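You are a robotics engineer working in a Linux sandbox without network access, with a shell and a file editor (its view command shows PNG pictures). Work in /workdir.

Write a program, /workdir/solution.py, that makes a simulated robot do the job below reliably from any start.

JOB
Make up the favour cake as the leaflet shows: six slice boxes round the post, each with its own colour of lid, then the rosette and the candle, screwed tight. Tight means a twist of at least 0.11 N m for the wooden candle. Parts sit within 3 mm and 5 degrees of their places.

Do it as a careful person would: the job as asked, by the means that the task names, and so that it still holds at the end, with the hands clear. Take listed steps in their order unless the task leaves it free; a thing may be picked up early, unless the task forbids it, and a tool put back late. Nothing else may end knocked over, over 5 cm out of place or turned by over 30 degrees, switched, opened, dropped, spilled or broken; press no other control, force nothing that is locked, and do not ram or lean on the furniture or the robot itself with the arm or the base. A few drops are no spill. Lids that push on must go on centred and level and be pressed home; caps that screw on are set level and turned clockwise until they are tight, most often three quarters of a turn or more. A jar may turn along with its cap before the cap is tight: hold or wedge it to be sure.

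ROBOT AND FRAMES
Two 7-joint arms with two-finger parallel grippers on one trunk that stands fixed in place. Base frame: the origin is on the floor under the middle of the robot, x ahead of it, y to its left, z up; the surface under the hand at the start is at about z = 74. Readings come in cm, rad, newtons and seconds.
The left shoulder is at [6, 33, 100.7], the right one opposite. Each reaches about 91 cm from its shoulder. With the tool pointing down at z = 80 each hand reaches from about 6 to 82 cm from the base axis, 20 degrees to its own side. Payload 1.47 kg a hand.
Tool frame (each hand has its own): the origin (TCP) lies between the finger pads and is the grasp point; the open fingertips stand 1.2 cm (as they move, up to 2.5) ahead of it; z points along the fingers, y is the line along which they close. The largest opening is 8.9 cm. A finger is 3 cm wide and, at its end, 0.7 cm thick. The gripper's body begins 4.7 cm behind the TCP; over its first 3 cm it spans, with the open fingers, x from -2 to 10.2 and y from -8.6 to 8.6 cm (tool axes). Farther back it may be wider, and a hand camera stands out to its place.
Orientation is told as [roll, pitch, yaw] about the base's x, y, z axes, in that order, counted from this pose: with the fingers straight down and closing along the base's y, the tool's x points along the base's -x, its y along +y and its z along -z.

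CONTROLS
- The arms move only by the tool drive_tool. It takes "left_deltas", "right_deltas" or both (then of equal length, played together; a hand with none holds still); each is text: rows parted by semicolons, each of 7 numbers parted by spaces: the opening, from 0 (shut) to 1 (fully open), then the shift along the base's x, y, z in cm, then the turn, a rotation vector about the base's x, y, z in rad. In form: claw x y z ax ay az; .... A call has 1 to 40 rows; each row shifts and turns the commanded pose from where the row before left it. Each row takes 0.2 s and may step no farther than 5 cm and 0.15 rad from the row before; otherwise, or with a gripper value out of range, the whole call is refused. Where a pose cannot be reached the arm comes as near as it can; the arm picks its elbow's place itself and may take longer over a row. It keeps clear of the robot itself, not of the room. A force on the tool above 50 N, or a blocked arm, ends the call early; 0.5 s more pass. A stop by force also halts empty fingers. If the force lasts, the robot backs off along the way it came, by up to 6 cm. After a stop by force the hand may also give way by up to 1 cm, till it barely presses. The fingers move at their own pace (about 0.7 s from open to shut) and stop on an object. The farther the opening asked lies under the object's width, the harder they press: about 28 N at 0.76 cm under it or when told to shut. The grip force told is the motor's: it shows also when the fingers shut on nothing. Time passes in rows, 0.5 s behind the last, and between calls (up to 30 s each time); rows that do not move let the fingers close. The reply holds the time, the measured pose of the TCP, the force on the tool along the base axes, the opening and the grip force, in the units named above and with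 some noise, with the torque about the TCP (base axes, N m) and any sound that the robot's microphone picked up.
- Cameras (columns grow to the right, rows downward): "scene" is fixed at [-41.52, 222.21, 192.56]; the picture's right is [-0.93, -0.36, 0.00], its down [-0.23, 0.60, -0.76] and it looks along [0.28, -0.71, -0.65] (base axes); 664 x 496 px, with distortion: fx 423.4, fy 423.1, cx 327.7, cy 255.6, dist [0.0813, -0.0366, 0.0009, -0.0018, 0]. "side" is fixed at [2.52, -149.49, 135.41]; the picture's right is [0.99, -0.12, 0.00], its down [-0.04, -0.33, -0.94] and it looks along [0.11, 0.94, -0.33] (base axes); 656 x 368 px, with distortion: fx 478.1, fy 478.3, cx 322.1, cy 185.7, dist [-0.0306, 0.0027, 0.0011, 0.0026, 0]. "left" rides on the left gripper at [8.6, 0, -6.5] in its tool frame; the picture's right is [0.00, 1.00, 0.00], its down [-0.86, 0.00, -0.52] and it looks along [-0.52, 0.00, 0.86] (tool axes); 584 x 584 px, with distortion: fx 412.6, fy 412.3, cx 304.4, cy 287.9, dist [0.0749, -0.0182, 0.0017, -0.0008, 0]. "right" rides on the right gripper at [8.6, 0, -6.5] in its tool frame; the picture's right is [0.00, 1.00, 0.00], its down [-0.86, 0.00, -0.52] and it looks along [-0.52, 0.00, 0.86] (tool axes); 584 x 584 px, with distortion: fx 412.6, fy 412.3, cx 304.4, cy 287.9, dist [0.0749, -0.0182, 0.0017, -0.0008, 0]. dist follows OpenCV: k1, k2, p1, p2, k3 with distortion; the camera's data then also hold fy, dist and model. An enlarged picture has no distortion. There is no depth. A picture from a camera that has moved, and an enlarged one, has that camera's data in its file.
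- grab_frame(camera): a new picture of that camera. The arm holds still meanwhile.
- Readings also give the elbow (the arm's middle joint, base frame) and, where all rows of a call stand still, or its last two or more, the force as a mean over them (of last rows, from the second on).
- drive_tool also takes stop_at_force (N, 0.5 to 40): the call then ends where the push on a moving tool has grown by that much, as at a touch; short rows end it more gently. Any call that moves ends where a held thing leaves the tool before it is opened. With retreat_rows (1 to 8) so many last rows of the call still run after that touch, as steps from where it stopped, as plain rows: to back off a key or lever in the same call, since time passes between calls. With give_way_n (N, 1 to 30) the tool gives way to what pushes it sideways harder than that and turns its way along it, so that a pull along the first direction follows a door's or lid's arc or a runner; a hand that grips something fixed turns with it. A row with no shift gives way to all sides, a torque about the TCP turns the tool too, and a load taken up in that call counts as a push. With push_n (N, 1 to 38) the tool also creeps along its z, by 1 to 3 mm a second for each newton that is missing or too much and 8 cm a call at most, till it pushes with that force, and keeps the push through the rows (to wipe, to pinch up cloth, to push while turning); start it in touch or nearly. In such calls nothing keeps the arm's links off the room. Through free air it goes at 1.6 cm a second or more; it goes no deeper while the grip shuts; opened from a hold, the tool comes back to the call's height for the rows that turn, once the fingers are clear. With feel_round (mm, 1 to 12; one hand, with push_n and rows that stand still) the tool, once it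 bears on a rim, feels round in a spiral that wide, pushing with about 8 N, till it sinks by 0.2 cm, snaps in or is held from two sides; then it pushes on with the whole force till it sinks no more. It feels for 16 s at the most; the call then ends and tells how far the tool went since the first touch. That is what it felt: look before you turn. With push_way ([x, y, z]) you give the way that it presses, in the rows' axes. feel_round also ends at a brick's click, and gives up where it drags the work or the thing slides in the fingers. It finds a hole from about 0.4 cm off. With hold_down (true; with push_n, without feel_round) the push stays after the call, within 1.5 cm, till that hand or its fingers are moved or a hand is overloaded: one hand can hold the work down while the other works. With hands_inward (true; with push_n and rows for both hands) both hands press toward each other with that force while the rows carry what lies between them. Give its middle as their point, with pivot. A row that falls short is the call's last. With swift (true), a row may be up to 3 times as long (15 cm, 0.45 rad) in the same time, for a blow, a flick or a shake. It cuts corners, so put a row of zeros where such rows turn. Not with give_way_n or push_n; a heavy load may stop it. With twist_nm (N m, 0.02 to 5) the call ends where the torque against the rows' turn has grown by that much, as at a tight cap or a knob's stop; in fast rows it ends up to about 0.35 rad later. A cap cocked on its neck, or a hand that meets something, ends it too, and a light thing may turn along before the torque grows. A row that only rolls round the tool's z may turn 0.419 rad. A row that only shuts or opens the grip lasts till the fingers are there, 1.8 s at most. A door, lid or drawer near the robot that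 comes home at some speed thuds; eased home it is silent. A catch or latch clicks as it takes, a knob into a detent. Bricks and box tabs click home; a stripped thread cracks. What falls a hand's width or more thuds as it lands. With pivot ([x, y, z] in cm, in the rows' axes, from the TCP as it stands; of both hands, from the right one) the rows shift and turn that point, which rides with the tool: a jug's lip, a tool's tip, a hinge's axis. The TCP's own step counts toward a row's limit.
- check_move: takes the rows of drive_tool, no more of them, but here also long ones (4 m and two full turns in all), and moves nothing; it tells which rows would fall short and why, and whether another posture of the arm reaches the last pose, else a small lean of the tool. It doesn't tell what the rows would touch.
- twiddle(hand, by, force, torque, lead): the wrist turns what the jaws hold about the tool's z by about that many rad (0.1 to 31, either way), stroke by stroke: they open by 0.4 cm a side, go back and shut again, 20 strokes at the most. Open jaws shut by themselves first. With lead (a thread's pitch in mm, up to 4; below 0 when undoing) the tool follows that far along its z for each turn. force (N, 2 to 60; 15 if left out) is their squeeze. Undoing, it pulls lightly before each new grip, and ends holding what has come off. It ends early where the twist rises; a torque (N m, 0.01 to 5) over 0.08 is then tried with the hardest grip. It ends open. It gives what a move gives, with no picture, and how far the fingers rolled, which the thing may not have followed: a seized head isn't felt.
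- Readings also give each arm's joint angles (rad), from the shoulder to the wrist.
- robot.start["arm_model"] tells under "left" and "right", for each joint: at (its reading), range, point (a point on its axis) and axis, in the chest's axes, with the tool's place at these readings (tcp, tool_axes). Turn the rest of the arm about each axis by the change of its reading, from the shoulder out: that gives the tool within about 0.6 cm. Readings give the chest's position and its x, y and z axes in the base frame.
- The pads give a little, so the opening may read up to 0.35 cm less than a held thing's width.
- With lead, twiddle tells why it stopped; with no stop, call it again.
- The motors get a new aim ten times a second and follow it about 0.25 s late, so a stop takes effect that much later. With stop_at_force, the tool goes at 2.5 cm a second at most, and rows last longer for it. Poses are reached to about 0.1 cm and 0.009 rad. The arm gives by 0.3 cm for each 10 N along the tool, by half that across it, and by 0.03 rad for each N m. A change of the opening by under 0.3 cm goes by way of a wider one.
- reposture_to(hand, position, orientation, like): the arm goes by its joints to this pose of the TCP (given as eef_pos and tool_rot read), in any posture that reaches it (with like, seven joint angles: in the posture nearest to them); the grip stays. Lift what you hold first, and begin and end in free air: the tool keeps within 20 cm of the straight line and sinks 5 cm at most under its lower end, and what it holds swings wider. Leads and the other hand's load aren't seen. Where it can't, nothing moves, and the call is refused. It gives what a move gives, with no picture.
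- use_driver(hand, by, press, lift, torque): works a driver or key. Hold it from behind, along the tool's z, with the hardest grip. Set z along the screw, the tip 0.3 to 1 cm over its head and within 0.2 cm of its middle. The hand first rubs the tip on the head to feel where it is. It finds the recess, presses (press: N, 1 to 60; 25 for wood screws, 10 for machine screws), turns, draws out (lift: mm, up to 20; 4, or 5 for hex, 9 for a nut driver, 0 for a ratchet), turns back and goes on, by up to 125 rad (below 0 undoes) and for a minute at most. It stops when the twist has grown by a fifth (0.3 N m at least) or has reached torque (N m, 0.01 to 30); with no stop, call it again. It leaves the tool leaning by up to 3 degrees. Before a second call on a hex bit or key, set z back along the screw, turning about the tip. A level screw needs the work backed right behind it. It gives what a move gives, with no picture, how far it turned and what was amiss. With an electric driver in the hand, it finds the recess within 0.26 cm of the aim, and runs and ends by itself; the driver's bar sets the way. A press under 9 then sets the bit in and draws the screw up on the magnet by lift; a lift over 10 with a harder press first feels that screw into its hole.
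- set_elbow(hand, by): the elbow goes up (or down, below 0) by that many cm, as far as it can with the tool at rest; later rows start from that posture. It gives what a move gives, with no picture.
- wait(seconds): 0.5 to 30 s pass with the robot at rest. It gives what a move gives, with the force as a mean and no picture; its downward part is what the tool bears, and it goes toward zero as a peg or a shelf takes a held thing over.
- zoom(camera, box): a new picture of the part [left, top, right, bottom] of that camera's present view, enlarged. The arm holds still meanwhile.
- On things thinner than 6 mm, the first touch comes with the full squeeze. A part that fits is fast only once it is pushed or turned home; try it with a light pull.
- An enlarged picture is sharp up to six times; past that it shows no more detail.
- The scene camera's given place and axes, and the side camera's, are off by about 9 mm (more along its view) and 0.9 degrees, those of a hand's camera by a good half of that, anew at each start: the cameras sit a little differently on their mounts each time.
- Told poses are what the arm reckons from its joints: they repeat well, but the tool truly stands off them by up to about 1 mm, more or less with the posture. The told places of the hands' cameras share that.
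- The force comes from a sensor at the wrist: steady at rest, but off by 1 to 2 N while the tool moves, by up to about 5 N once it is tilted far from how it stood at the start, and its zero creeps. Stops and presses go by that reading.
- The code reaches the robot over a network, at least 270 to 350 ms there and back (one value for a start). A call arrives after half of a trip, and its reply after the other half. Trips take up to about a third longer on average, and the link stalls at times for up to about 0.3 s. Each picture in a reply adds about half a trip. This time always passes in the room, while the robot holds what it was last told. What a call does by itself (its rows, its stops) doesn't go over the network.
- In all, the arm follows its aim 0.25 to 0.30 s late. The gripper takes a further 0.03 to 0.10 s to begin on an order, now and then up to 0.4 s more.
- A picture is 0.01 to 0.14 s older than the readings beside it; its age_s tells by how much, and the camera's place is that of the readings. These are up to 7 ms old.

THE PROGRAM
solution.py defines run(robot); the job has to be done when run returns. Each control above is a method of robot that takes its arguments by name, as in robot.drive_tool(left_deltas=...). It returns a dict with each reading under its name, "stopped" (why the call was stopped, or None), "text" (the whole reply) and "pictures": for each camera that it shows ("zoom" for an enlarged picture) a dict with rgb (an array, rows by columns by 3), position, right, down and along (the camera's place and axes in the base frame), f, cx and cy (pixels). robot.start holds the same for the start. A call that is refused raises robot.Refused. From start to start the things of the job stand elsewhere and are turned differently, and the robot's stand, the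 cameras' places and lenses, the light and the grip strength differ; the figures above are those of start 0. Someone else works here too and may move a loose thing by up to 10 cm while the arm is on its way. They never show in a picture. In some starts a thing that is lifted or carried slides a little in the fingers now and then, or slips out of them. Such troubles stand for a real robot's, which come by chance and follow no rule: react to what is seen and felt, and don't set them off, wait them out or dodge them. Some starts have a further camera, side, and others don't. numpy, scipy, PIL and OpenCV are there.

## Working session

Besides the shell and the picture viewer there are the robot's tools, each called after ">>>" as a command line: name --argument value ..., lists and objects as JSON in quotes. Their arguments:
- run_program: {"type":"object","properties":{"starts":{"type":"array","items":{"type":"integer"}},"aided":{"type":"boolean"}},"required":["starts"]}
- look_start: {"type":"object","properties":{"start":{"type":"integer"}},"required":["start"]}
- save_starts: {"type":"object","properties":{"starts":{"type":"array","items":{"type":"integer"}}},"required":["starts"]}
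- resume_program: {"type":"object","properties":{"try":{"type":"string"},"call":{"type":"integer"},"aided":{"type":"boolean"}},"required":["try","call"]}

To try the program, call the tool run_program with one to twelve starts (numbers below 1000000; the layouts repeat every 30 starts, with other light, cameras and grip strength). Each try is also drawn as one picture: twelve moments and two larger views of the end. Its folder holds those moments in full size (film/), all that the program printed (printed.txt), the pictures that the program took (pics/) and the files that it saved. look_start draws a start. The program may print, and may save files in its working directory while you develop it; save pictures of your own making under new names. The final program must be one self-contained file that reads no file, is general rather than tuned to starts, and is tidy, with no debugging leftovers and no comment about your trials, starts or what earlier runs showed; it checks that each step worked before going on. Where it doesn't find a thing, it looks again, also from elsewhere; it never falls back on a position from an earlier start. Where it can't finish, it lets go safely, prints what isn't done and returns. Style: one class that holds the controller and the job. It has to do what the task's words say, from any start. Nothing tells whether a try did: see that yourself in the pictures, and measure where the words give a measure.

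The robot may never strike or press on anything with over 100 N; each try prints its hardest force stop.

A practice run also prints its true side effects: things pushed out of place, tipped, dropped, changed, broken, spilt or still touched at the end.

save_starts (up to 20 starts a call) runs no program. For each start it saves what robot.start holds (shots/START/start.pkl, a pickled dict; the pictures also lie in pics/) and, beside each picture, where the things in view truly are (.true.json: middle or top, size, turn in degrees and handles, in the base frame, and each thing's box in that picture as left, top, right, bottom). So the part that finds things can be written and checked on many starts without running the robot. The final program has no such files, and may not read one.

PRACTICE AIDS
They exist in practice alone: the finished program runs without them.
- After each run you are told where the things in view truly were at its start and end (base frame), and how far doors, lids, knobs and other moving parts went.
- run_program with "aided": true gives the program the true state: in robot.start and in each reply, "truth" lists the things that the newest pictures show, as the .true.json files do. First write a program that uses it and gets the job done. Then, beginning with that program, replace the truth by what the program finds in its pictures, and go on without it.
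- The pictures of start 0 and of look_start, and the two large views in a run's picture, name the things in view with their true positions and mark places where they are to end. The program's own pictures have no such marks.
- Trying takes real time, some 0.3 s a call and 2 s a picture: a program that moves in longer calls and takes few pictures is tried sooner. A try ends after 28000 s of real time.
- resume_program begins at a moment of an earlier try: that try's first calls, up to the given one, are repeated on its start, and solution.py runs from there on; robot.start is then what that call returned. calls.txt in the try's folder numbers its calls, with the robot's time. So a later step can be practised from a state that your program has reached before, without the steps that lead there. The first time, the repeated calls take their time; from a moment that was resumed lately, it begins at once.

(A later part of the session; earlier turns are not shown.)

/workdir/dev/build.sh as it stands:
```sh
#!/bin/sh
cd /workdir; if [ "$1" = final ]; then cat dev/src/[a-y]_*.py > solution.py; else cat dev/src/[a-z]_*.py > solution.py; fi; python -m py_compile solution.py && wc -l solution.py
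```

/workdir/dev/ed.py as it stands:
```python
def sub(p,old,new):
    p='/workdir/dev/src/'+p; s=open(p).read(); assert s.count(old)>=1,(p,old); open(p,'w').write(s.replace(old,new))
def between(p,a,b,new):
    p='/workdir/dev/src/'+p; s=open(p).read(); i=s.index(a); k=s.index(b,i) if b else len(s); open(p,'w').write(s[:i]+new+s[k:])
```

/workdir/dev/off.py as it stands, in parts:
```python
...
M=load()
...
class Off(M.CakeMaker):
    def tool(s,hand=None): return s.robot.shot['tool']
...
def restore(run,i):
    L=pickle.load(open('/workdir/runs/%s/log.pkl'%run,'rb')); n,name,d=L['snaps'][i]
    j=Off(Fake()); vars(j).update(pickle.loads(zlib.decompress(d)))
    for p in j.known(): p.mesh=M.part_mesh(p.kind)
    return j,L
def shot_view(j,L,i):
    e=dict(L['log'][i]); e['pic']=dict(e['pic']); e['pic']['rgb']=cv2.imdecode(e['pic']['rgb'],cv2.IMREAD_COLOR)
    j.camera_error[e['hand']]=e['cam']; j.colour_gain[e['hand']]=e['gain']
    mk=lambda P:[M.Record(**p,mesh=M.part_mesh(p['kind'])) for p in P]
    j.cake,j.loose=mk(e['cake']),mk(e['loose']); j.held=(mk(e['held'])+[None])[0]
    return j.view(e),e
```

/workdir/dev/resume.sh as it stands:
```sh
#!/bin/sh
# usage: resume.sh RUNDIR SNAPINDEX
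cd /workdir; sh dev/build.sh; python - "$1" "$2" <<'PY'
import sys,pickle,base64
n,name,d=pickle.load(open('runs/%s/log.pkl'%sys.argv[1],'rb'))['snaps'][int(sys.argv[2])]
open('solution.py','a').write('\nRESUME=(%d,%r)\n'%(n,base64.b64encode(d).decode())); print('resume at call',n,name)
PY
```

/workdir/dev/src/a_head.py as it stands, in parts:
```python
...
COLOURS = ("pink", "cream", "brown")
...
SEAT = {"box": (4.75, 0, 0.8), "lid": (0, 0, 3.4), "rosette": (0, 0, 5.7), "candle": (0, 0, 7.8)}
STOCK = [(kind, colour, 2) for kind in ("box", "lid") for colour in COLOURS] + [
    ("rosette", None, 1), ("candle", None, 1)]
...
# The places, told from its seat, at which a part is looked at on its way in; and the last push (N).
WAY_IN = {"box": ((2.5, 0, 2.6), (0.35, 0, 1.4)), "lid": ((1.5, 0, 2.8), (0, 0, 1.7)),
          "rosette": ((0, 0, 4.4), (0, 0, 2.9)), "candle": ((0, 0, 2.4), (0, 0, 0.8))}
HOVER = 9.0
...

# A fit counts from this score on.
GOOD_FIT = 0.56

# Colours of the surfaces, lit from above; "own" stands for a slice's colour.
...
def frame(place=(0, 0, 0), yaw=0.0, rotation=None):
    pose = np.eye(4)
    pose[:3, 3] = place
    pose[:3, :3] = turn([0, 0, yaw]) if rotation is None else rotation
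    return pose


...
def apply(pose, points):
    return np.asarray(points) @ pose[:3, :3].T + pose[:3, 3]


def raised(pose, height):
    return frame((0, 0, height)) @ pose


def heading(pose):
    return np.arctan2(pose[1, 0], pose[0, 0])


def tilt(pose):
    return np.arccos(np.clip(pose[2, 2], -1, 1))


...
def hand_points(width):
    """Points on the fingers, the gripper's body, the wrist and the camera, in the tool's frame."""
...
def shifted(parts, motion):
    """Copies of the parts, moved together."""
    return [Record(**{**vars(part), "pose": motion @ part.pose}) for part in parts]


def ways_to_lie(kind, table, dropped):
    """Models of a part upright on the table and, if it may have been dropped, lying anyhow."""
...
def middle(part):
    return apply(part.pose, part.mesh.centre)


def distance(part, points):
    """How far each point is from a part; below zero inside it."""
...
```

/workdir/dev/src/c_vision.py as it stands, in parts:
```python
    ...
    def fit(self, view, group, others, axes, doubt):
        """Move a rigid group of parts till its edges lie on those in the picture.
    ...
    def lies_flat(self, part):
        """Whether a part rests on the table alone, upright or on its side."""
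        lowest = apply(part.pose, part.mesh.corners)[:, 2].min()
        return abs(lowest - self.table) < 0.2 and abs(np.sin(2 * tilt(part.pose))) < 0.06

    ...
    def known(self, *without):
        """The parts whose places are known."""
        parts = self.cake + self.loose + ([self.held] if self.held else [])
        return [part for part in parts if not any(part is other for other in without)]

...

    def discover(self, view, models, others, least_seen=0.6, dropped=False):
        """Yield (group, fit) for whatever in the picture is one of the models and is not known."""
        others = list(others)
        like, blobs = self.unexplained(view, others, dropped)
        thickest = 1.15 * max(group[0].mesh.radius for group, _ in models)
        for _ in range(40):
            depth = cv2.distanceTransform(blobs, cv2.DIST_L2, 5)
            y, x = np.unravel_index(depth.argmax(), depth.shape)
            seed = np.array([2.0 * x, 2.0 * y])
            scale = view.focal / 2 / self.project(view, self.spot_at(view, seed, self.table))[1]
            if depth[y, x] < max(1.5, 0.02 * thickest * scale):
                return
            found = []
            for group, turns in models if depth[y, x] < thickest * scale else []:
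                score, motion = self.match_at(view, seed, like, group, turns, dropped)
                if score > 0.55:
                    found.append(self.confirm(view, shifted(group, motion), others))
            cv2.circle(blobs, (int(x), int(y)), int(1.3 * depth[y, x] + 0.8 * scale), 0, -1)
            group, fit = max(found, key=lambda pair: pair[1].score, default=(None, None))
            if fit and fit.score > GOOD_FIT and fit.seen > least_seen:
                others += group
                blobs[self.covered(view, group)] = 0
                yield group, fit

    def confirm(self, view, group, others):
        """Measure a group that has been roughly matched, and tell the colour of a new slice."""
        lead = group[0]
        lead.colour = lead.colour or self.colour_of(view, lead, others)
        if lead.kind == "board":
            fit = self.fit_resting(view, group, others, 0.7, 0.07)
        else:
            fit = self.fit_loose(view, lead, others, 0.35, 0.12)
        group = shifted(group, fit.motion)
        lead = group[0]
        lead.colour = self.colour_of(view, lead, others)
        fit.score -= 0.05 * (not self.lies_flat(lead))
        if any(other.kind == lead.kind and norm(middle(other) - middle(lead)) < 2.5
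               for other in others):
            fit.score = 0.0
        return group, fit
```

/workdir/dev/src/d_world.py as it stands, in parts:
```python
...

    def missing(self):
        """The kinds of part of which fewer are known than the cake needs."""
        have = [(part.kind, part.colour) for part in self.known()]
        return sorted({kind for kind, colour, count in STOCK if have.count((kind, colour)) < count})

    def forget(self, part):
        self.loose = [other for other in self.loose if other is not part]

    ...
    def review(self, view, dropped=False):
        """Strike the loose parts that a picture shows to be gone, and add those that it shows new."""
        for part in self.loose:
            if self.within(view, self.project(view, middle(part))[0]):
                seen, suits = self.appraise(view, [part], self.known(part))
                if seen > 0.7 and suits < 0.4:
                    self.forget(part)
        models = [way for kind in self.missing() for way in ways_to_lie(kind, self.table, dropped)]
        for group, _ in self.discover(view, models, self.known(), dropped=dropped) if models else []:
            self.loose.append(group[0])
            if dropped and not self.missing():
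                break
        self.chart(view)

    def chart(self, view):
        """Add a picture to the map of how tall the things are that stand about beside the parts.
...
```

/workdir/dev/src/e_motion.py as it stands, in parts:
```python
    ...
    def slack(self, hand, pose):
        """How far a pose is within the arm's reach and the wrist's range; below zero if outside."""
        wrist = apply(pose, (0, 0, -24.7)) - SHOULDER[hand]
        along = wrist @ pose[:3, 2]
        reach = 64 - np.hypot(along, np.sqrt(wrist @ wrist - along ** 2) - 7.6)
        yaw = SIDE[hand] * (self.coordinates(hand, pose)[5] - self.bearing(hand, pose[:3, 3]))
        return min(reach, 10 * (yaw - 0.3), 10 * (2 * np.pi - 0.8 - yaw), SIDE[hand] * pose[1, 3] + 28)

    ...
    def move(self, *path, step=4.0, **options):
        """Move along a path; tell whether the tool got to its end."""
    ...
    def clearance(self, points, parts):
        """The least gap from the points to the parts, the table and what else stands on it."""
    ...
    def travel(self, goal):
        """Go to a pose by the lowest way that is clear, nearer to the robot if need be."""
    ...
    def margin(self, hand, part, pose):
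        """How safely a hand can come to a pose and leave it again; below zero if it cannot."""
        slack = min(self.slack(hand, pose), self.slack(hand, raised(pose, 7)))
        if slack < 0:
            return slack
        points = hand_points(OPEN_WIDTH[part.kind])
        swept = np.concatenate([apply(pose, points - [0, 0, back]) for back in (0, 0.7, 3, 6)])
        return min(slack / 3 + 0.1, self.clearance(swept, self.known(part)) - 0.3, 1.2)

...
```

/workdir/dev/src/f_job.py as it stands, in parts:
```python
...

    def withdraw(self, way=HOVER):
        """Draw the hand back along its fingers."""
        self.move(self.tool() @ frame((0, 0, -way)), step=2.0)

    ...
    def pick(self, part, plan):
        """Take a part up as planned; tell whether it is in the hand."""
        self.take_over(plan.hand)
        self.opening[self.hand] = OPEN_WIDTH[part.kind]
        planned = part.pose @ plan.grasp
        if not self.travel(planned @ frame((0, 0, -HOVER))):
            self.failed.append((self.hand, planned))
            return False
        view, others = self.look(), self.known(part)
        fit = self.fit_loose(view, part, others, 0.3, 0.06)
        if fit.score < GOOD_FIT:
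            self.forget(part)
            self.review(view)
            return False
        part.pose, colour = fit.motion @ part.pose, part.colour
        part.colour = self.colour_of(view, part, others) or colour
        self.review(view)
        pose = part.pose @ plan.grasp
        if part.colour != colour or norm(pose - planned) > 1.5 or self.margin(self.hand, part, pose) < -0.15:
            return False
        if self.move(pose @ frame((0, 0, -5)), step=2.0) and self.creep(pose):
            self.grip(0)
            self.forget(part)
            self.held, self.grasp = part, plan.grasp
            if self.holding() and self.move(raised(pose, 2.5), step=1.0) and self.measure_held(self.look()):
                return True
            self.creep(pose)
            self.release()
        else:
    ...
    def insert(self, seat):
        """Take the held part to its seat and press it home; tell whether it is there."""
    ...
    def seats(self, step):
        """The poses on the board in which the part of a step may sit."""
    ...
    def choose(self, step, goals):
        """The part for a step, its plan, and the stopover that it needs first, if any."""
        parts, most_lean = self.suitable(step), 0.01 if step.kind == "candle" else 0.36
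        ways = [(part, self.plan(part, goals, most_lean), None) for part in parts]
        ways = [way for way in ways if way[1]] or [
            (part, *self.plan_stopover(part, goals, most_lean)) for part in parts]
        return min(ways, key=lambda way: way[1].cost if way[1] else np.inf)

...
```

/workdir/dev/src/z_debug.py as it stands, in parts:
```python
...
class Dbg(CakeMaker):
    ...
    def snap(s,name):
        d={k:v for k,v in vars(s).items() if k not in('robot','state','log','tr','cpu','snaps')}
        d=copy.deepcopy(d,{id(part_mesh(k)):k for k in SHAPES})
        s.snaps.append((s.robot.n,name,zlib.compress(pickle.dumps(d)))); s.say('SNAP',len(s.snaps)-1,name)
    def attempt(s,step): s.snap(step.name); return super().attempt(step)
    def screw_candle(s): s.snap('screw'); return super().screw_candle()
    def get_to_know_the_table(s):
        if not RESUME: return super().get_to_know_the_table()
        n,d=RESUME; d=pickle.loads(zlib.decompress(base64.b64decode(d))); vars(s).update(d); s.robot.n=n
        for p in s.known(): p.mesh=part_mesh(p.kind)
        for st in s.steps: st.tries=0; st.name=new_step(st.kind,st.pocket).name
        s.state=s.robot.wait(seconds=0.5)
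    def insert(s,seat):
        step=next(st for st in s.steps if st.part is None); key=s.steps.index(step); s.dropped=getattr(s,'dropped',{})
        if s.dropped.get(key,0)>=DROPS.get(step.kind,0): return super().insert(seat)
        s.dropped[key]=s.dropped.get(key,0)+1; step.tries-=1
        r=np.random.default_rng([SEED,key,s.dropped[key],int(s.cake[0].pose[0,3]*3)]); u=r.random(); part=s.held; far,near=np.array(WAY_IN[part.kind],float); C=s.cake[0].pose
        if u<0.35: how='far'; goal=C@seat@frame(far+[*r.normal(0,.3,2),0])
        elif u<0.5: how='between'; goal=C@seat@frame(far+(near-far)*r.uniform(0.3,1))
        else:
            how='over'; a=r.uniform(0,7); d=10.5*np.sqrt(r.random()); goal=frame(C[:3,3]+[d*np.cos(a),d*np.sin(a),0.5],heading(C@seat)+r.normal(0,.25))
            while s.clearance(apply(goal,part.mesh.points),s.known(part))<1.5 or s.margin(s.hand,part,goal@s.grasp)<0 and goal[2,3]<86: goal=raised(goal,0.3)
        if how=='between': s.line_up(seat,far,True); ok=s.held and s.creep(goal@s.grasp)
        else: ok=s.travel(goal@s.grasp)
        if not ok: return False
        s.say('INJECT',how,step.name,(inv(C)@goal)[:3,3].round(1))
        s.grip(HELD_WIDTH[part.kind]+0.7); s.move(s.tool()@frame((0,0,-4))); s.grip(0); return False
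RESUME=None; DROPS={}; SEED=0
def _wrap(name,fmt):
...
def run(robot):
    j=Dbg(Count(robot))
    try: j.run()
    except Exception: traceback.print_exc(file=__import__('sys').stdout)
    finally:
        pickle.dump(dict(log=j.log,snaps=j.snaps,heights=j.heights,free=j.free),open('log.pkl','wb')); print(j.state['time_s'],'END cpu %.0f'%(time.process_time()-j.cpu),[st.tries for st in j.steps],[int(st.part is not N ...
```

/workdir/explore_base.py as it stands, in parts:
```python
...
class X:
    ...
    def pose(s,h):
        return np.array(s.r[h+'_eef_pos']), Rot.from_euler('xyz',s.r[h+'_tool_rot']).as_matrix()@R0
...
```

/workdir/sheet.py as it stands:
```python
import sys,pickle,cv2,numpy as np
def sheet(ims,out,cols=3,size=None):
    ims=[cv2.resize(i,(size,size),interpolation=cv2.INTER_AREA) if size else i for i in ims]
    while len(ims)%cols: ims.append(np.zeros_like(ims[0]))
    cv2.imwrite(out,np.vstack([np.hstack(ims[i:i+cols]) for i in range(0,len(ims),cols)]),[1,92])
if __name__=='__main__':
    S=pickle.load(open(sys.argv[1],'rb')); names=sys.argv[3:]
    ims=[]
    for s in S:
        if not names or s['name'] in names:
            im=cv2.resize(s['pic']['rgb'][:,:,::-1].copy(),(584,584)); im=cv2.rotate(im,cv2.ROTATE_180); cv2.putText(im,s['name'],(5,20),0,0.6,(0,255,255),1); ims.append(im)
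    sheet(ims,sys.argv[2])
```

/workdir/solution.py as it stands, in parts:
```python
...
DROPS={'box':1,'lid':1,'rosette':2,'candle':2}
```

```bash
cd /workdir && grep -n "look #" runs/019_start17/log.txt | awk '$2>="c311"' | grep -A3 "c31[2-9] \|c40[1-6] " | head -12; python - <<'E'
import sys; sys.path.insert(0,'/workdir/dev')
from off import *
j,L=restore('019_start17',0); ims=[]
for i in (88,89,110):
    v,e=shot_view(j,L,i); ims.append(np.clip(v.rgb[:,:,::-1],0,255).astype(np.uint8))
for t in e['truth']:
    if t['tilt']>5: print(t)
j,L=restore('019_start9',0); v,e=shot_view(j,L,22); ims.append(np.clip(v.rgb[:,:,::-1],0,255).astype(np.uint8))
cv2.imwrite('/tmp/a.png',np.vstack([np.hstack(ims[:2]),np.hstack(ims[2:])]))
E
tail -22 runs/019_start9/log.txt | cut -c1-180
```

```text
{'name': 'brown slice lid', 'centre': [73.7, 2.5, 75.2], 'size': [6.8, 9.1, 3.2], 'yaw': -160.0, 'tilt': 157, 'foot_top_z': [72.1, 78.3]}
 157.5 c67  SNAP 4 the cream box of slice 2
 157.5 c67  PLAN_STOPOVER [ 38. -18.  74.] cpu 0.1
 157.5 c67  PICK cream box right lean 40 cost 13.3 -> False cpu 1.0
 157.5 c67  SNAP 5 the cream box of slice 2
 157.5 c67  PLAN_STOPOVER [ 38. -18.  74.] cpu 0.1
 157.5 c67  PICK cream box right lean 40 cost 15.9 -> False cpu 0.5
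 157.5 c67  SNAP 6 the cream box of slice 2
 157.5 c67  PLAN_STOPOVER [ 38. -18.  74.] cpu 0.1
 157.5 c67  PICK cream box right lean 40 cost 16.6 -> False cpu 1.1
 157.5 c67  SNAP 7 the cream box of slice 2
 157.5 c67  PLAN_STOPOVER [ 38. -18.  74.] cpu 0.1
 157.5 c67  PICK cream box right lean 40 cost 19.2 -> False cpu 0.6
 157.5 c67  SNAP 8 the cream box of slice 2
 157.5 c67  PLAN_STOPOVER [ 38. -18.  74.] cpu 0.1
 157.5 c67  PICK cream box right lean 40 cost 19.9 -> False cpu 1.2
 157.5 c67  SNAP 9 the cream box of slice 2
 157.5 c67  PLAN_STOPOVER [ 38. -18.  74.] cpu 0.1
 157.5 c67  PICK cream box right lean 40 cost 22.5 -> False cpu 0.7
 157.5 c67  SNAP 10 the cream box of slice 2
 157.5 c67  PLAN_STOPOVER [ 38. -18.  74.] cpu 0.1
 157.5 c67  PICK cream box right lean 40 cost 23.2 -> False cpu 1.2
 176.9 c68  drive r 13  [43.99, -54.04, 100.01] F [-0.2, 0.5, -0.1] Tz 0.0 yaw 2.634 ff 0.1 w 8.88 q [-0.2, -0.1, -0.3, 0.0]  
```

View /tmp/a.png

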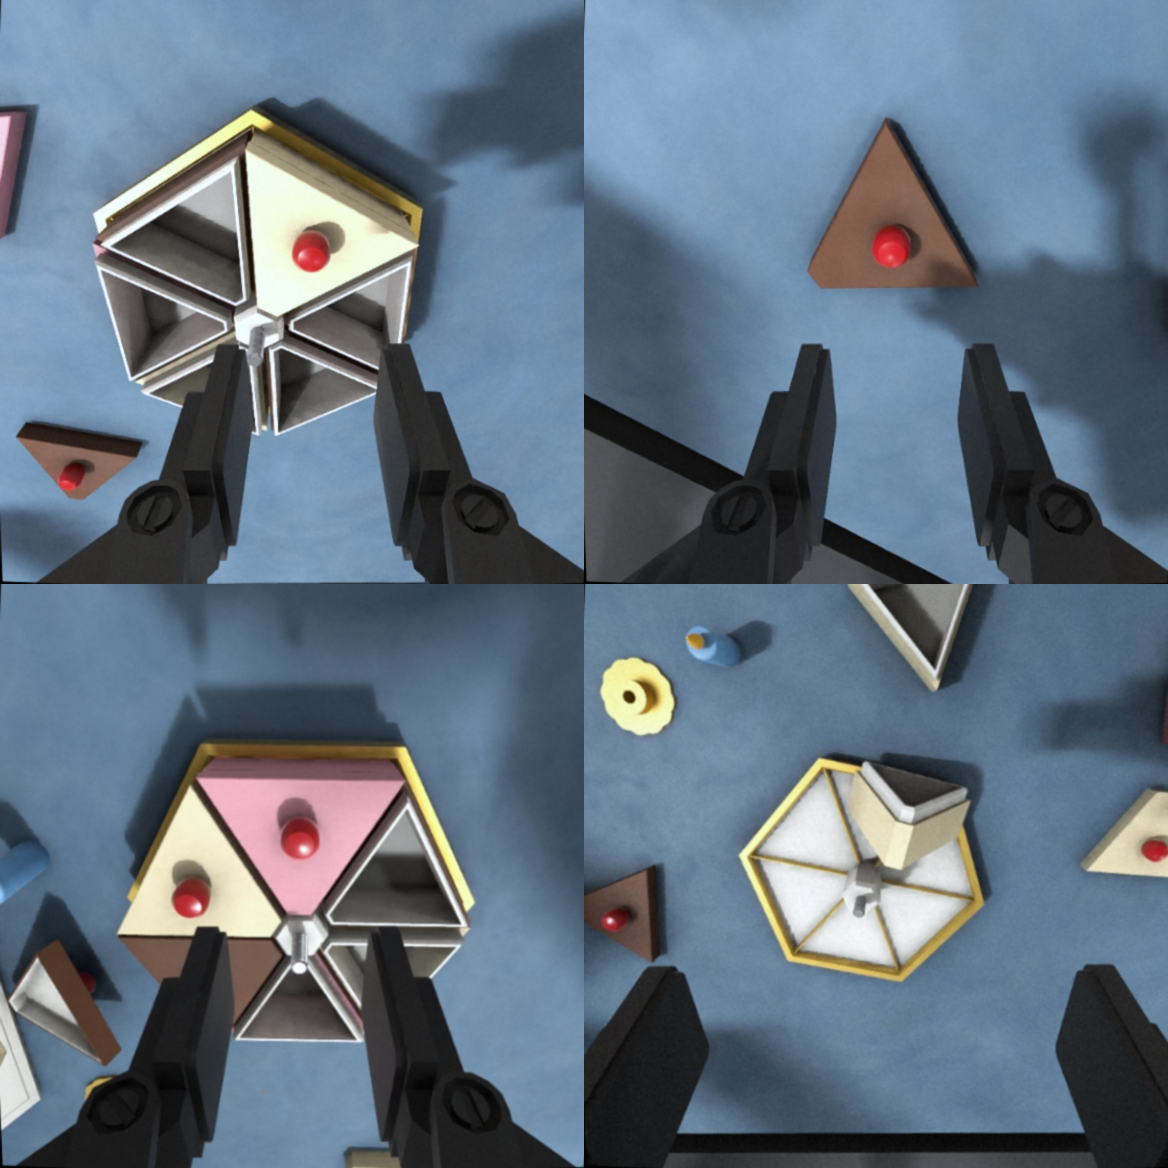

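```bash
cd /workdir && python - <<'E'
import sys; sys.path.insert(0,'/workdir/dev')
from off import *
from numpy.linalg import inv
j,L=restore('019_start9',1); e=L['log'][22]; j.robot.shot=e
j.state={'right_joint angles':[0]*7,'left_joint angles':[0]*7}
st=j.steps[0]; seats=j.seats(st); goals=[j.cake[0].pose@s for s in seats]
part,plan,stop=j.choose(st,goals); P=part.pose@plan.grasp
print(j.hand,plan.hand,P.round(2),j.tool()[:3,3])
for b in (0,3,6,9):
    H=P@M.frame((0,0,-b)); print(b,j.slack(plan.hand,H).round(1),[round(j.slack(plan.hand,M.raised(H,h)),1) for h in (3,6,10,15)],j.clearance(M.apply(H,M.hand_points(2.2)),j.known(part)).round(2))
print((stop@plan.grasp).round(2))
E
```

```text
right right [[ 0.84 -0.11 -0.53 58.74]
 [ 0.15 -0.9   0.41 -3.3 ]
 [-0.52 -0.42 -0.74 81.08]
 [ 0.    0.    0.    1.  ]] [ 55.9   -3.07 101.62]
0 2.3 [np.float64(2.1), np.float64(1.9), np.float64(1.3), np.float64(0.3)] 1.65
3 0.9 [np.float64(0.7), np.float64(0.3), np.float64(-0.3), np.float64(-1.5)] 3.34
6 -0.5 [np.float64(-0.8), np.float64(-1.3), np.float64(-2.1), np.float64(-3.4)] 5.57
9 -2.0 [np.float64(-2.5), np.float64(-3.0), np.float64(-3.9), np.float64(-5.4)] 9.23
[[ 7.700e-01 -1.000e-02  6.400e-01  3.772e+01]
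 [-1.000e-02 -1.000e+00 -1.000e-02 -1.604e+01]
 [ 6.400e-01  0.000e+00 -7.700e-01  7.896e+01]
 [ 0.000e+00  0.000e+00  0.000e+00  1.000e+00]]
```

```bash
cd /workdir && python - <<'E'
import sys; sys.path.insert(0,'dev')
from ed import *
sub('a_head.py','"lid": ((1.5, 0, 2.8), (0, 0, 1.7))','"lid": ((0.5, 0, 2.8), (0, 0, 1.7))')
sub('a_head.py','''def heading(pose):''','''def drawn_back(pose, way):
    return pose @ frame((0, 0, -way))


def heading(pose):''')
sub('e_motion.py','''        slack = min(self.slack(hand, pose), self.slack(hand, raised(pose, 7)))
''','''        slack = min(self.slack(hand, near) for near in (pose, raised(pose, 7), drawn_back(pose, 5)))
''')
sub('f_job.py','''        if not self.travel(planned @ frame((0, 0, -HOVER))):
''','''        hover = HOVER if self.slack(self.hand, drawn_back(planned, HOVER)) > 0 else 5
        if not self.travel(drawn_back(planned, hover)):
''')
sub('f_job.py','self.move(pose @ frame((0, 0, -5)), step=2.0)','self.move(drawn_back(pose, 5), step=2.0)')
sub('f_job.py','''    def withdraw(self, way=HOVER):
        """Draw the hand back along its fingers."""
        self.move(self.tool() @ frame((0, 0, -way)), step=2.0)''','''    def withdraw(self):
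        self.move(drawn_back(self.tool(), HOVER), step=2.0)''')
sub('c_vision.py','''        fit.score -= 0.05 * (not self.lies_flat(lead))
        if any(other.kind == lead.kind and norm(middle(other) - middle(lead)) < 2.5
               for other in others):
            fit.score = 0.0
        return group, fit''','''        fit.score -= 0.05 * (not self.lies_flat(lead))
        fit.score *= self.could_lie(lead, others, 1.0)
        return group, fit

    def could_lie(self, part, others, gap):
        """Whether a part is no double of a known one, and lies flat or within a gap of one."""
        points = apply(part.pose, part.mesh.points)
        return (all(other.kind != part.kind or norm(middle(other) - middle(part)) > 2.5
                    for other in others)
                and (self.lies_flat(part)
                     or any(distance(other, points).min() < gap for other in others)))''')
sub('c_vision.py','''                if score > 0.55:
                    found.append(self.confirm(view, shifted(group, motion), others))
''','''                if score > 0.55 and self.could_lie(shifted(group, motion)[0], others, 2.5):
                    found.append(self.confirm(view, shifted(group, motion), others))
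''')
E
python dev/t_stray.py 019_start17 22 32 44 53 63 72 82 102 120 121 122
```

```text
# 22 overview missing ['box']
  FOUND cream box [80.3 -0.2 77.4] yaw -6 tilt 90 score 0.57 true [62.8, -9.6, 77.6] yaw -29.0 tilt 11 err [17.5  9.4 -0.2]
  4.4s
# 32 overview missing ['box']
  FOUND brown box [32.  24.  76.2] yaw 17 tilt 0 score 0.75 true [32.0, 24.0, 76.2] yaw 17.0 tilt 0 err [0. 0. 0.]
  1.9s
# 44 overview missing ['box']
  FOUND pink box [ 57.6 -12.8  77.6] yaw -89 tilt 13 score 0.77 true [57.7, -12.9, 77.7] yaw -89.0 tilt 13 err [-0.1  0.1 -0.1]
  8.2s
# 53 overview missing ['box']
  FOUND pink box [56.9  0.4 77.7] yaw 93 tilt 9 score 0.68 true [57.0, 0.2, 77.5] yaw 92.0 tilt 9 err [-0.1  0.2  0.2]
  7.5s
# 63 overview missing ['box']
  FOUND cream box [53.2 -3.1 78.4] yaw 152 tilt 4 score 0.71 true [53.0, -3.1, 77.5] yaw 151.0 tilt 8 err [ 0.2 -0.   0.9]
  33.8s
# 72 overview missing ['box']
  FOUND brown box [51.7 -8.6 78.2] yaw -150 tilt 5 score 0.71 true [51.5, -9.0, 77.6] yaw -149.0 tilt 12 err [0.2 0.4 0.6]
  8.5s
# 82 overview missing ['lid']
  FOUND cream lid [61.5 -4.3 80.8] yaw -24 tilt 5 score 0.79 true [61.4, -4.4, 80.8] yaw -23.0 tilt 0 err [ 0.1  0.1 -0. ]
  5.2s
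# 102 overview missing ['lid']
  FOUND pink lid [ 57.5 -11.2  79.5] yaw -86 tilt 42 score 0.83 true [57.6, -11.3, 79.6] yaw -87.0 tilt 42 err [-0.1  0.1 -0.1]
  9.9s
# 120 overview missing ['lid']
  14.9s
# 121 overview missing ['lid']
  32.5s
# 122 overview missing ['lid']
  22.1s
```

```bash
cd /workdir && python - <<'E'
import sys; sys.path.insert(0,'dev')
from ed import *
sub('c_vision.py','''        fit.score -= 0.05 * (not self.lies_flat(lead))
''','''        fit.score -= 0.05 * (tilt(lead.pose) > 0.1 or not self.lies_flat(lead))
''')
between('d_world.py','    def missing(','    def forget(','''    def missing(self):
        """The kinds and colours of which fewer parts are known than the cake needs."""
        have = [(part.kind, part.colour) for part in self.known()]
        return [sort for sort, count in STOCK.items() if have.count(sort) < count]

''')
between('a_head.py','STOCK = [','PLAY =','''STOCK = {**dict.fromkeys(product(("box", "lid"), COLOURS), 2),
         ("rosette", None): 1, ("candle", None): 1}
''')
between('d_world.py','        models = [way for kind','        self.chart(view)','''        kinds, found = dict.fromkeys(kind for kind, _ in self.missing()), []
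        models = [way for kind in kinds for way in ways_to_lie(kind, self.table, dropped)]
        for group, fit in self.discover(view, models, self.known(), dropped) if models else []:
            if fit.score > SURE_FIT or not dropped:
                self.loose += group
            else:
                found.append((fit.score, group[0]))
            if dropped and not self.missing():
                break
        for _, part in sorted(found, key=lambda pair: -pair[0]):
            if (part.kind, part.colour) in self.missing():
                self.loose.append(part)
''')
sub('a_head.py','''# A fit counts from this score on.
GOOD_FIT = 0.56
''','''# The scores from which a fit counts, and from which no better one need be sought.
GOOD_FIT, SURE_FIT = 0.56, 0.68
''')
sub('c_vision.py','least_seen=0.6, dropped=False):','dropped=False, least_seen=0.6):')
E
python dev/t_stray.py 019_start17 22 
sh dev/resume.sh 019_start9 1; echo "DROPS={}" >> solution.py; grep -n "SNAP" runs/017_start8/log.txt | tail -4
```

```text
# 22 overview missing [('box', 'cream')]
  FOUND cream box [62.8 -9.4 77.7] yaw -29 tilt 11 score 0.72 true [62.8, -9.6, 77.6] yaw -29.0 tilt 11 err [-0.   0.2  0.1]
  16.7s
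1567 solution.py
resume at call 67 the cream box of slice 2
660: 535.3 c273 SNAP 12 rosette
710: 567.1 c292 SNAP 13 candle
735: 594.0 c305 SNAP 14 candle
781: 619.9 c321 SNAP 15 screw
```

```bash
cd /workdir && python - <<'E'
import sys; sys.path.insert(0,'dev')
from ed import *
sub('z_debug.py','''    def attempt(s,step): s.snap(step.name); return super().attempt(step)
    def screw_candle(s): s.snap('screw'); return super().screw_candle()''','''    def attempt(s,step):
        s.snap(step.name)
        if s.steps.index(step)>LAST: raise SystemError('enough')
        return super().attempt(step)
    def screw_candle(s):
        s.snap('screw')
        if LAST<14: raise SystemError('enough')
        return super().screw_candle()''')
sub('z_debug.py','RESUME=None; DROPS={}; SEED=0','RESUME=None; DROPS={}; SEED=0; LAST=99')
sub('z_debug.py','''    except Exception: traceback''','''    except SystemError: pass
    except Exception: traceback''')
sub('z_debug.py',"s.steps.index(step)","[st is step for st in s.steps].index(True)")
E
sh dev/resume.sh 019_start9 1; echo "DROPS={}; LAST=0" >> solution.py
```

```text
1574 solution.py
resume at call 67 the cream box of slice 2
```

>>> resume_program --try "019_start9" --call 67 --aided true

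```text
start 9: the program ran to its end; ended at 215 s after 29 calls; force stops 0; side effects: none; picture: runs/020_start9/film.png
truly, at the start (base frame, cm): cake board middle [49.9, -1.1, 78.0], turned -73.0 degrees; pink slice box middle [65.8, -26.1, 76.2], turned -145.0 degrees; pink slice lid middle [80.8, 30.1, 75.6], turned 90.0 degrees; cream slice box middle [41.7, -29.0, 76.2], turned 103.0 degrees; cream slice lid middle [36.9, 32.8, 75.6], turned 42.0 degrees; brown slice box middle [61.7, 31.3, 76.2], turned 132.0 degrees; brown slice lid middle [67.3, 48.6, 75.6], turned -144.0 degrees; pink slice box middle [78.7, -29.4, 76.2], turned -151.0 degrees; pink slice lid middle [54.1, -39.4, 75.6], turned -168.0 degrees; cream slice box middle [70.0, -6.1, 76.2], turned 131.0 degrees; cream slice lid middle [53.5, -24.3, 75.6], turned 175.0 degrees; brown slice box middle [46.8, 51.6, 76.2], turned 46.0 degrees; brown slice lid middle [46.8, 21.0, 75.6], turned -98.0 degrees; gold rosette middle [64.1, 15.6, 74.7], turned -158.0 degrees; wooden candle middle [67.1, 8.6, 77.3], turned 138.0 degrees
truly, at the end (base frame, cm): cake board middle [49.9, -1.1, 78.0], turned -73.0 degrees; pink slice box middle [65.8, -26.1, 76.2], turned -145.0 degrees; pink slice lid middle [80.8, 30.1, 75.6], turned 90.0 degrees; cream slice box middle [54.5, -2.1, 77.0], turned -13.0 degrees; cream slice lid middle [36.9, 32.8, 75.6], turned 42.0 degrees; brown slice box middle [61.7, 31.3, 76.2], turned 132.0 degrees; brown slice lid middle [67.3, 48.6, 75.6], turned -144.0 degrees; pink slice box middle [78.7, -29.4, 76.2], turned -151.0 degrees; pink slice lid middle [54.1, -39.4, 75.6], turned -168.0 degrees; cream slice box middle [70.0, -6.1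, 76.2], turned 131.0 degrees; cream slice lid middle [53.5, -24.3, 75.6], turned 175.0 degrees; brown slice box middle [46.8, 51.6, 76.2], turned 46.0 degrees; brown slice lid middle [46.8, 21.0, 75.6], turned -98.0 degrees; gold rosette middle [64.1, 15.6, 74.7], turned -158.0 degrees; wooden candle middle [67.1, 8.6, 77.3], turned 138.0 degrees; leaflet middle [87.9, 3.5, 87.3], turned -90.0 degrees
214.4 END cpu 5 [2, 1, 0, 0, 0, 0, 0, 0, 0, 0, 0, 0, 0, 0] [1, 0, 0, 0, 0, 0, 0, 0, 0, 0, 0, 0, 0, 0] False
```

```bash
cd /workdir && grep -v "fit box sup 0.[0-5]\|  off" runs/020_start9/log.txt | cut -c1-190 | head -70
```

```text
 159.3 c68  GET_TO_KNOW_THE_TABLE missing [] n=14 cpu 0.0
 159.3 c68  SNAP 0 the cream box of slice 2
 159.3 c68  PLAN_STOPOVER [ 38. -18.  74.] cpu 0.1
 161.7 c69  drive r 7  [62.33, -7.23, 88.53] F [-0.7, 0.1, -0.4] Tz 0.01 yaw -3.046 ff 0.2 w 2.16 q [0.0, 0.9, 0.4, 0.3]  
 161.7 c70  look #0 pick right
         fit box sup 0.88 suits 0.85 seen 0.99 d=[0.045, -0.122, 0.093, -0.001, -0.007, -0.001] [cream err [ 0.13 -0.01  0.09] yaw 0.6 tilt 76.8/77]
         fit box sup 0.88 suits 0.85 seen 0.99 d=[0.0, -0.0, 0.001, 0.0, 0.0, 0.0] [cream err [ 0.13 -0.01  0.09] yaw 0.6 tilt 76.8/77]
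         fit box sup 0.84 suits 0.86 seen 0.99 d=[0.045, -0.087, 0.132, -0.301, -0.007, 0.003] [cream err [ 0.12 -0.01  0.09] yaw -0.0 tilt 76.8/77]
         fit box sup 0.88 suits 0.85 seen 0.99 d=[0.0, -0.0, -0.006, 0.0, 0.0, -0.003] [cream err [ 0.13 -0.01  0.09] yaw 0.6 tilt 76.8/77]
         fit box sup 0.74 suits 0.84 seen 1.00 d=[0.069, -0.129, 0.381, -0.096, -0.186, -0.007] [cream err [-0.04 -0.02 -0.12] yaw 2.4 tilt 72.1/77]
         fit box sup 0.87 suits 0.86 seen 0.99 d=[-0.089, 0.045, -0.209, -0.049, -0.074, 0.007] [cream err [ 0.1  -0.01  0.07] yaw 0.8 tilt 76.4/77]
         fit box sup 0.81 suits 0.85 seen 1.00 d=[0.026, -0.162, 0.195, 0.158, -0.253, -0.015] [cream err [ 0.04 -0.    0.02] yaw 3.9 tilt 76.0/77]
         fit box sup 0.87 suits 0.86 seen 0.99 d=[-0.029, 0.006, -0.099, -0.005, -0.011, 0.015] [cream err [ 0.12 -0.01  0.08] yaw 0.7 tilt 76.7/77]
         fit box sup 0.82 suits 0.85 seen 0.99 d=[0.043, -0.142, 0.054, 0.296, -0.01, -0.003] [cream err [ 0.13 -0.01  0.09] yaw 0.6 tilt 77.0/77]
         fit box sup 0.88 suits 0.85 seen 0.99 d=[0.003, -0.002, -0.001, 0.003, 0.002, 0.0] [cream err [ 0.13 -0.01  0.09] yaw 0.6 tilt 76.8/77]
         fit box sup 0.87 suits 0.85 seen 0.99 d=[0.059, -0.13, 0.053, 0.146, 0.249, -0.001] [cream err [ 0.13 -0.01  0.1 ] yaw 0.4 tilt 77.0/77]
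         fit box sup 0.88 suits 0.85 seen 0.99 d=[0.004, -0.002, 0.008, 0.002, 0.003, -0.001] [cream err [ 0.13 -0.01  0.09] yaw 0.6 tilt 76.8/77]
         fit box sup 0.72 suits 0.87 seen 0.99 d=[0.115, -0.113, 0.181, -0.135, 0.264, 0.004] [cream err [0.06 0.01 0.02] yaw -0.4 tilt 75.8/77]
         fit box sup 0.88 suits 0.86 seen 0.99 d=[-0.017, 0.016, -0.081, -0.013, -0.009, -0.007] [cream err [ 0.12 -0.01  0.08] yaw 0.7 tilt 76.7/77]
         fit box sup 0.71 suits 0.84 seen 1.00 d=[-0.004, 0.001, -0.008, -0.0, -0.0, -0.0] [cream err [ 0.19 -0.81 -1.02] yaw 113.9 tilt 76.8/77]
         fit box sup 0.80 suits 0.86 seen 0.99 d=[-0.001, 0.001, -0.007, 0.0, -0.0, -0.001] [cream err [ 0.54  0.51 -1.11] yaw -81.3 tilt 76.8/77]
 165.1 c71  drive r 4  [60.72, -5.57, 85.18] F [-0.2, 0.1, -0.1] Tz 0.03 yaw -3.045 ff 0.0 w 2.16 q [0.0, 0.9, 0.4, 0.3]  
 168.4 c72  drive r 12 {'stop_at_force': 4.0} [58.64, -3.33, 81.17] F [0.0, 0.1, -0.2] Tz 0.04 yaw -3.045 ff 0.0 w 2.16 q [0.0, 0.9, 0.4, 0.2]  
 170.1 c73  drive r 2  [58.64, -3.36, 81.06] F [0.0, 0.3, 0.0] Tz 0.06 yaw -3.054 ff 26.3 w 0.57 q [0.0, 0.9, 0.4, 0.2]  
 171.8 c74  drive r 4  [58.7, -3.39, 83.71] F [-0.1, 0.3, -0.5] Tz 0.05 yaw -3.047 ff 26.8 w 0.57 q [0.0, 0.9, 0.4, 0.3]  
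 171.8 c75  look #1 pick right
         fit box sup 0.65 suits 0.74 seen 0.55 d=[0.009, -0.061, -0.039, 0.002, 0.003, -0.007] [cream err [0.08 0.02 0.01] yaw -0.5 tilt 76.8/76]
         fit box sup 0.67 suits 0.74 seen 0.55 d=[0.018, -0.062, -0.054, 0.004, 0.006, -0.006] [cream err [0.09 0.02 0.02] yaw -0.2 tilt 76.7/76]
         fit box sup 0.66 suits 0.74 seen 0.55 d=[0.028, -0.064, -0.068, 0.007, 0.005, -0.004] [cream err [0.1  0.02 0.02] yaw -0.2 tilt 76.8/76]
 171.8 c75  PICK cream box right lean 48 cost 10.3 -> True cpu 1.7
 176.5 c76  drive r 13  [37.45, -16.12, 81.39] F [-0.2, 0.2, -0.5] Tz -0.04 yaw 3.121 ff 26.2 w 0.57 q [-0.3, -0.3, 1.0, 2.8]  
 176.5 c77  look #2 put_down right
         fit box sup 0.68 suits 0.84 seen 0.56 d=[0.038, 0.012, -0.048, -0.005, 0.001, -0.005] [cream err [0.04 0.05 0.05] yaw 0.2 tilt 0.6/1]
         fit box sup 0.70 suits 0.84 seen 0.56 d=[0.054, 0.007, -0.066, -0.002, 0.001, -0.002] [cream err [0.04 0.06 0.06] yaw 0.2 tilt 0.4/1]
         fit box sup 0.69 suits 0.84 seen 0.56 d=[0.052, 0.006, -0.063, -0.003, 0.002, -0.003] [cream err [0.04 0.06 0.06] yaw 0.1 tilt 0.5/1]
 180.2 c78  drive r 11 {'stop_at_force': 3.0} [37.6, -16.07, 78.94] F [0.2, -0.1, 0.8] Tz -0.03 yaw 3.115 ff 26.8 w 0.57 q [-0.3, -0.1, 1.0, 2.8] STOP stopped in row 11 (right hand): the for
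 180.2 c78  MISS [0.09 0.02 0.35] 0.008
 181.7 c79  drive r 2  [37.61, -16.06, 78.94] F [-0.1, 0.5, -0.3] Tz -0.06 yaw 3.115 ff 0.1 w 2.19 q [-0.3, -0.1, 1.0, 2.8]  
 184.6 c80  drive r 6  [30.87, -15.99, 84.88] F [-0.1, 0.4, -0.1] Tz -0.05 yaw 3.115 ff 0.1 w 2.19 q [0.6, -0.6, 0.3, 2.2]  
 184.6 c80  PUT_DOWN -> True missing [] cpu 0.4
 184.6 c80  SNAP 1 the cream box of slice 2
 189.9 c81  drive r 22  [36.59, -19.6, 87.44] F [-0.2, 0.5, -0.3] Tz 0.01 yaw -1.065 ff 0.1 w 2.19 q [1.3, -0.5, -0.9, -1.3]  
 189.9 c82  look #3 pick right
         fit box sup 0.90 suits 0.93 seen 1.00 d=[-0.173, -0.09, 0.007, -0.001, 0.0, 0.033] [cream err [0.03 0.01 0.04] yaw 0.1 tilt 0.0/0]
         fit box sup 0.80 suits 0.90 seen 1.00 d=[0.001, -0.001, 0.002, -0.001, 0.0, -0.001] [cream err [ 0.73 -1.16  0.04] yaw 120.1 tilt 0.1/0]
         fit box sup 0.76 suits 0.89 seen 1.00 d=[0.003, -0.001, 0.003, -0.001, -0.0, -0.0] [cream err [1.39 0.04 0.04] yaw -119.9 tilt 0.1/0]
 192.3 c83  drive r 3  [36.52, -19.66, 83.52] F [-0.4, 0.6, -0.1] Tz 0.01 yaw -1.028 ff 0.1 w 2.19 q [1.4, -0.4, -1.0, -1.3]  
 195.6 c84  drive r 12 {'stop_at_force': 4.0} [36.47, -19.66, 78.47] F [-0.4, 0.2, -0.2] Tz 0.02 yaw -1.028 ff 0.0 w 2.19 q [1.6, -0.2, -1.2, -1.4]  
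 197.3 c85  drive r 2  [36.47, -19.66, 78.47] F [-0.3, 0.3, -0.1] Tz 0.01 yaw -1.028 ff 26.6 w 0.57 q [1.6, -0.2, -1.3, -1.5]  
 198.9 c86  drive r 4  [36.47, -19.67, 80.89] F [-0.2, 0.3, -0.6] Tz 0.01 yaw -1.026 ff 26.5 w 0.57 q [1.4, -0.3, -1.1, -1.3]  
 198.9 c87  look #4 pick right
         fit box sup 0.86 suits 0.94 seen 0.71 d=[-0.006, 0.044, -0.032, -0.001, -0.009, -0.001] [cream err [ 0.04  0.04 -0.01] yaw 0.3 tilt 0.8/1]
 198.9 c87  PICK cream box right lean 0 cost 1.6 -> True cpu 0.8
 203.3 c88  drive r 14  [56.21, -4.57, 81.85] F [-0.3, 0.2, -0.5] Tz 0.01 yaw -0.738 ff 26.5 w 0.57 q [1.2, 0.7, -0.8, -2.3]  
 203.3 c89  look #5 line_up right
         fit box sup 0.80 suits 0.93 seen 0.69 d=[-0.04, 0.009, -0.003, 0.002, -0.002, -0.001] [cream err [0.08 0.04 0.04] yaw -0.1 tilt 0.3/0]
         fit box sup 0.80 suits 0.93 seen 0.70 d=[-0.053, 0.013, 0.009, 0.0, -0.003, -0.003] [cream err [0.09 0.04 0.03] yaw -0.1 tilt 0.4/0]
         fit box sup 0.80 suits 0.93 seen 0.70 d=[-0.057, 0.015, 0.013, -0.0, -0.003, -0.003] [cream err [0.09 0.04 0.03] yaw -0.0 tilt 0.4/0]
         fit board sup 0.84 suits 0.92 seen 0.25 d=[-0.015, 0.053, -0.012, -0.001, 0.002, -0.002] [cake  err [-0.01  0.05  0.06] yaw 0.7 tilt 0.1/0]
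 206.5 c90  drive r 7 {'stop_at_force': 4.0} [53.92, -4.07, 80.66] F [-0.2, 0.1, -0.4] Tz 0.01 yaw -0.738 ff 27.2 w 0.57 q [1.2, 0.7, -0.8, -2.3]  
 206.5 c91  look #6 line_up right
         fit box sup 0.80 suits 0.92 seen 0.68 d=[-0.01, 0.02, 0.012, -0.004, -0.002, -0.001] [cream err [0.09 0.07 0.05] yaw -0.1 tilt 0.1/0]
         fit box sup 0.79 suits 0.93 seen 0.68 d=[-0.019, 0.023, 0.024, -0.005, -0.003, -0.002] [cream err [0.1  0.06 0.04] yaw -0.0 tilt 0.1/0]
         fit box sup 0.80 suits 0.93 seen 0.68 d=[-0.03, 0.028, 0.042, -0.008, -0.004, -0.003] [cream err [0.11 0.06 0.02] yaw 0.0 tilt 0.3/0]
         fit board sup 0.77 suits 0.90 seen 0.35 d=[-0.011, 0.041, -0.012, -0.004, 0.002, -0.003] [cake  err [-0.02  0.08  0.06] yaw 0.6 tilt 0.3/0]
 210.0 c92  drive r 9 {'stop_at_force': 3.5} [53.71, -3.91, 79.29] F [-0.1, 0.1, 0.3] Tz 0.01 yaw -0.749 ff 26.8 w 0.57 q [1.2, 0.7, -0.8, -2.3] STOP stopped in row 9 (right hand): the force
 210.0 c92  MISS [0.09 0.08 0.25] 0.004
 210.0 c93  look #7 insert right
         fit box sup 0.69 suits 0.90 seen 0.65 d=[-0.015, -0.019, 0.017, 0.001, 0.0, -0.001] [cream err [0.1  0.09 0.06] yaw 0.4 tilt 0.1/0]
         fit box sup 0.68 suits 0.90 seen 0.64 d=[-0.035, -0.017, 0.028, 0.001, -0.003, -0.003] [cream err [0.12 0.08 0.05] yaw 0.5 tilt 0.2/0]
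```

```bash
cd /workdir && sh dev/resume.sh 017_start8 12; echo "DROPS={'rosette':3,'candle':3}; SEED=1" >> solution.py
```

```text
1574 solution.py
resume at call 273 rosette
```

>>> resume_program --try "017_start8" --call 273 --aided true

```text
start 8: the program ran to its end; ended at 1201 s after 261 calls; force stops 0; side effects: none; picture: runs/021_start8/film.png
truly, at the start (base frame, cm): cake board middle [54.9, -5.7, 78.0], turned -92.0 degrees; pink slice box middle [67.8, -34.0, 76.2], turned -80.0 degrees; pink slice lid middle [37.0, 10.4, 75.6], turned -159.0 degrees; cream slice box middle [55.1, -52.0, 76.2], turned -29.0 degrees; cream slice lid middle [50.2, 23.7, 75.6], turned -178.0 degrees; brown slice box middle [63.9, 37.5, 76.2], turned -59.0 degrees; brown slice lid middle [75.7, 24.1, 75.6], turned -91.0 degrees; pink slice box middle [51.7, -25.5, 76.2], turned 180.0 degrees; pink slice lid middle [69.1, -50.4, 75.6], turned 21.0 degrees; cream slice box middle [68.7, -21.9, 76.2], turned -74.0 degrees; cream slice lid middle [54.3, -38.5, 75.6], turned 132.0 degrees; brown slice box middle [41.6, 43.2, 76.2], turned 101.0 degrees; brown slice lid middle [61.9, 12.5, 75.6], turned 148.0 degrees; gold rosette middle [73.2, 4.2, 74.7], turned -93.0 degrees; wooden candle middle [77.9, -31.9, 77.3], turned -29.0 degrees
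truly, at the end (base frame, cm): cake board middle [54.9, -5.8, 78.0], turned -93.0 degrees; pink slice box middle [55.2, -1.0, 77.0], turned 87.0 degrees; pink slice lid middle [54.7, -10.6, 79.8], turned -93.0 degrees; cream slice box middle [50.9, -3.2, 77.0], turned 147.0 degrees; cream slice lid middle [58.8, -8.4, 79.8], turned -33.0 degrees; brown slice box middle [50.6, -8.0, 77.0], turned -153.0 degrees; brown slice lid middle [50.7, -8.0, 79.8], turned -153.0 degrees; pink slice box middle [54.7, -10.6, 77.0], turned -93.0 degrees; pink slice lid middle [55.2, -1.0, 79.8], turned 87.0 degrees; cream slice box middle [58.8, -8.4, 77.0], turned -33.0 degrees; cream slice lid middle [50.9, -3.3, 79.8], turned 147.0 degrees; brown slice box middle [59.1, -3.6, 77.0], turned 27.0 degrees; brown slice lid middle [59.1, -3.6, 79.8], turned 27.0 degrees; gold rosette middle [54.8, -5.8, 80.4], turned -91.0 degrees; wooden candle middle [54.9, -5.8, 84.4], turned -49.0 degrees; number ten box middle [50.5, -88.5, 76.5], turned -82.0 degrees
Not done: the candle is not screwed tight.
1200.9 END cpu 91 [0, 0, 0, 0, 0, 0, 0, 0, 0, 0, 0, 0, 3, 2] [1, 1, 1, 1, 1, 1, 1, 1, 1, 1, 1, 1, 1, 1] False
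```

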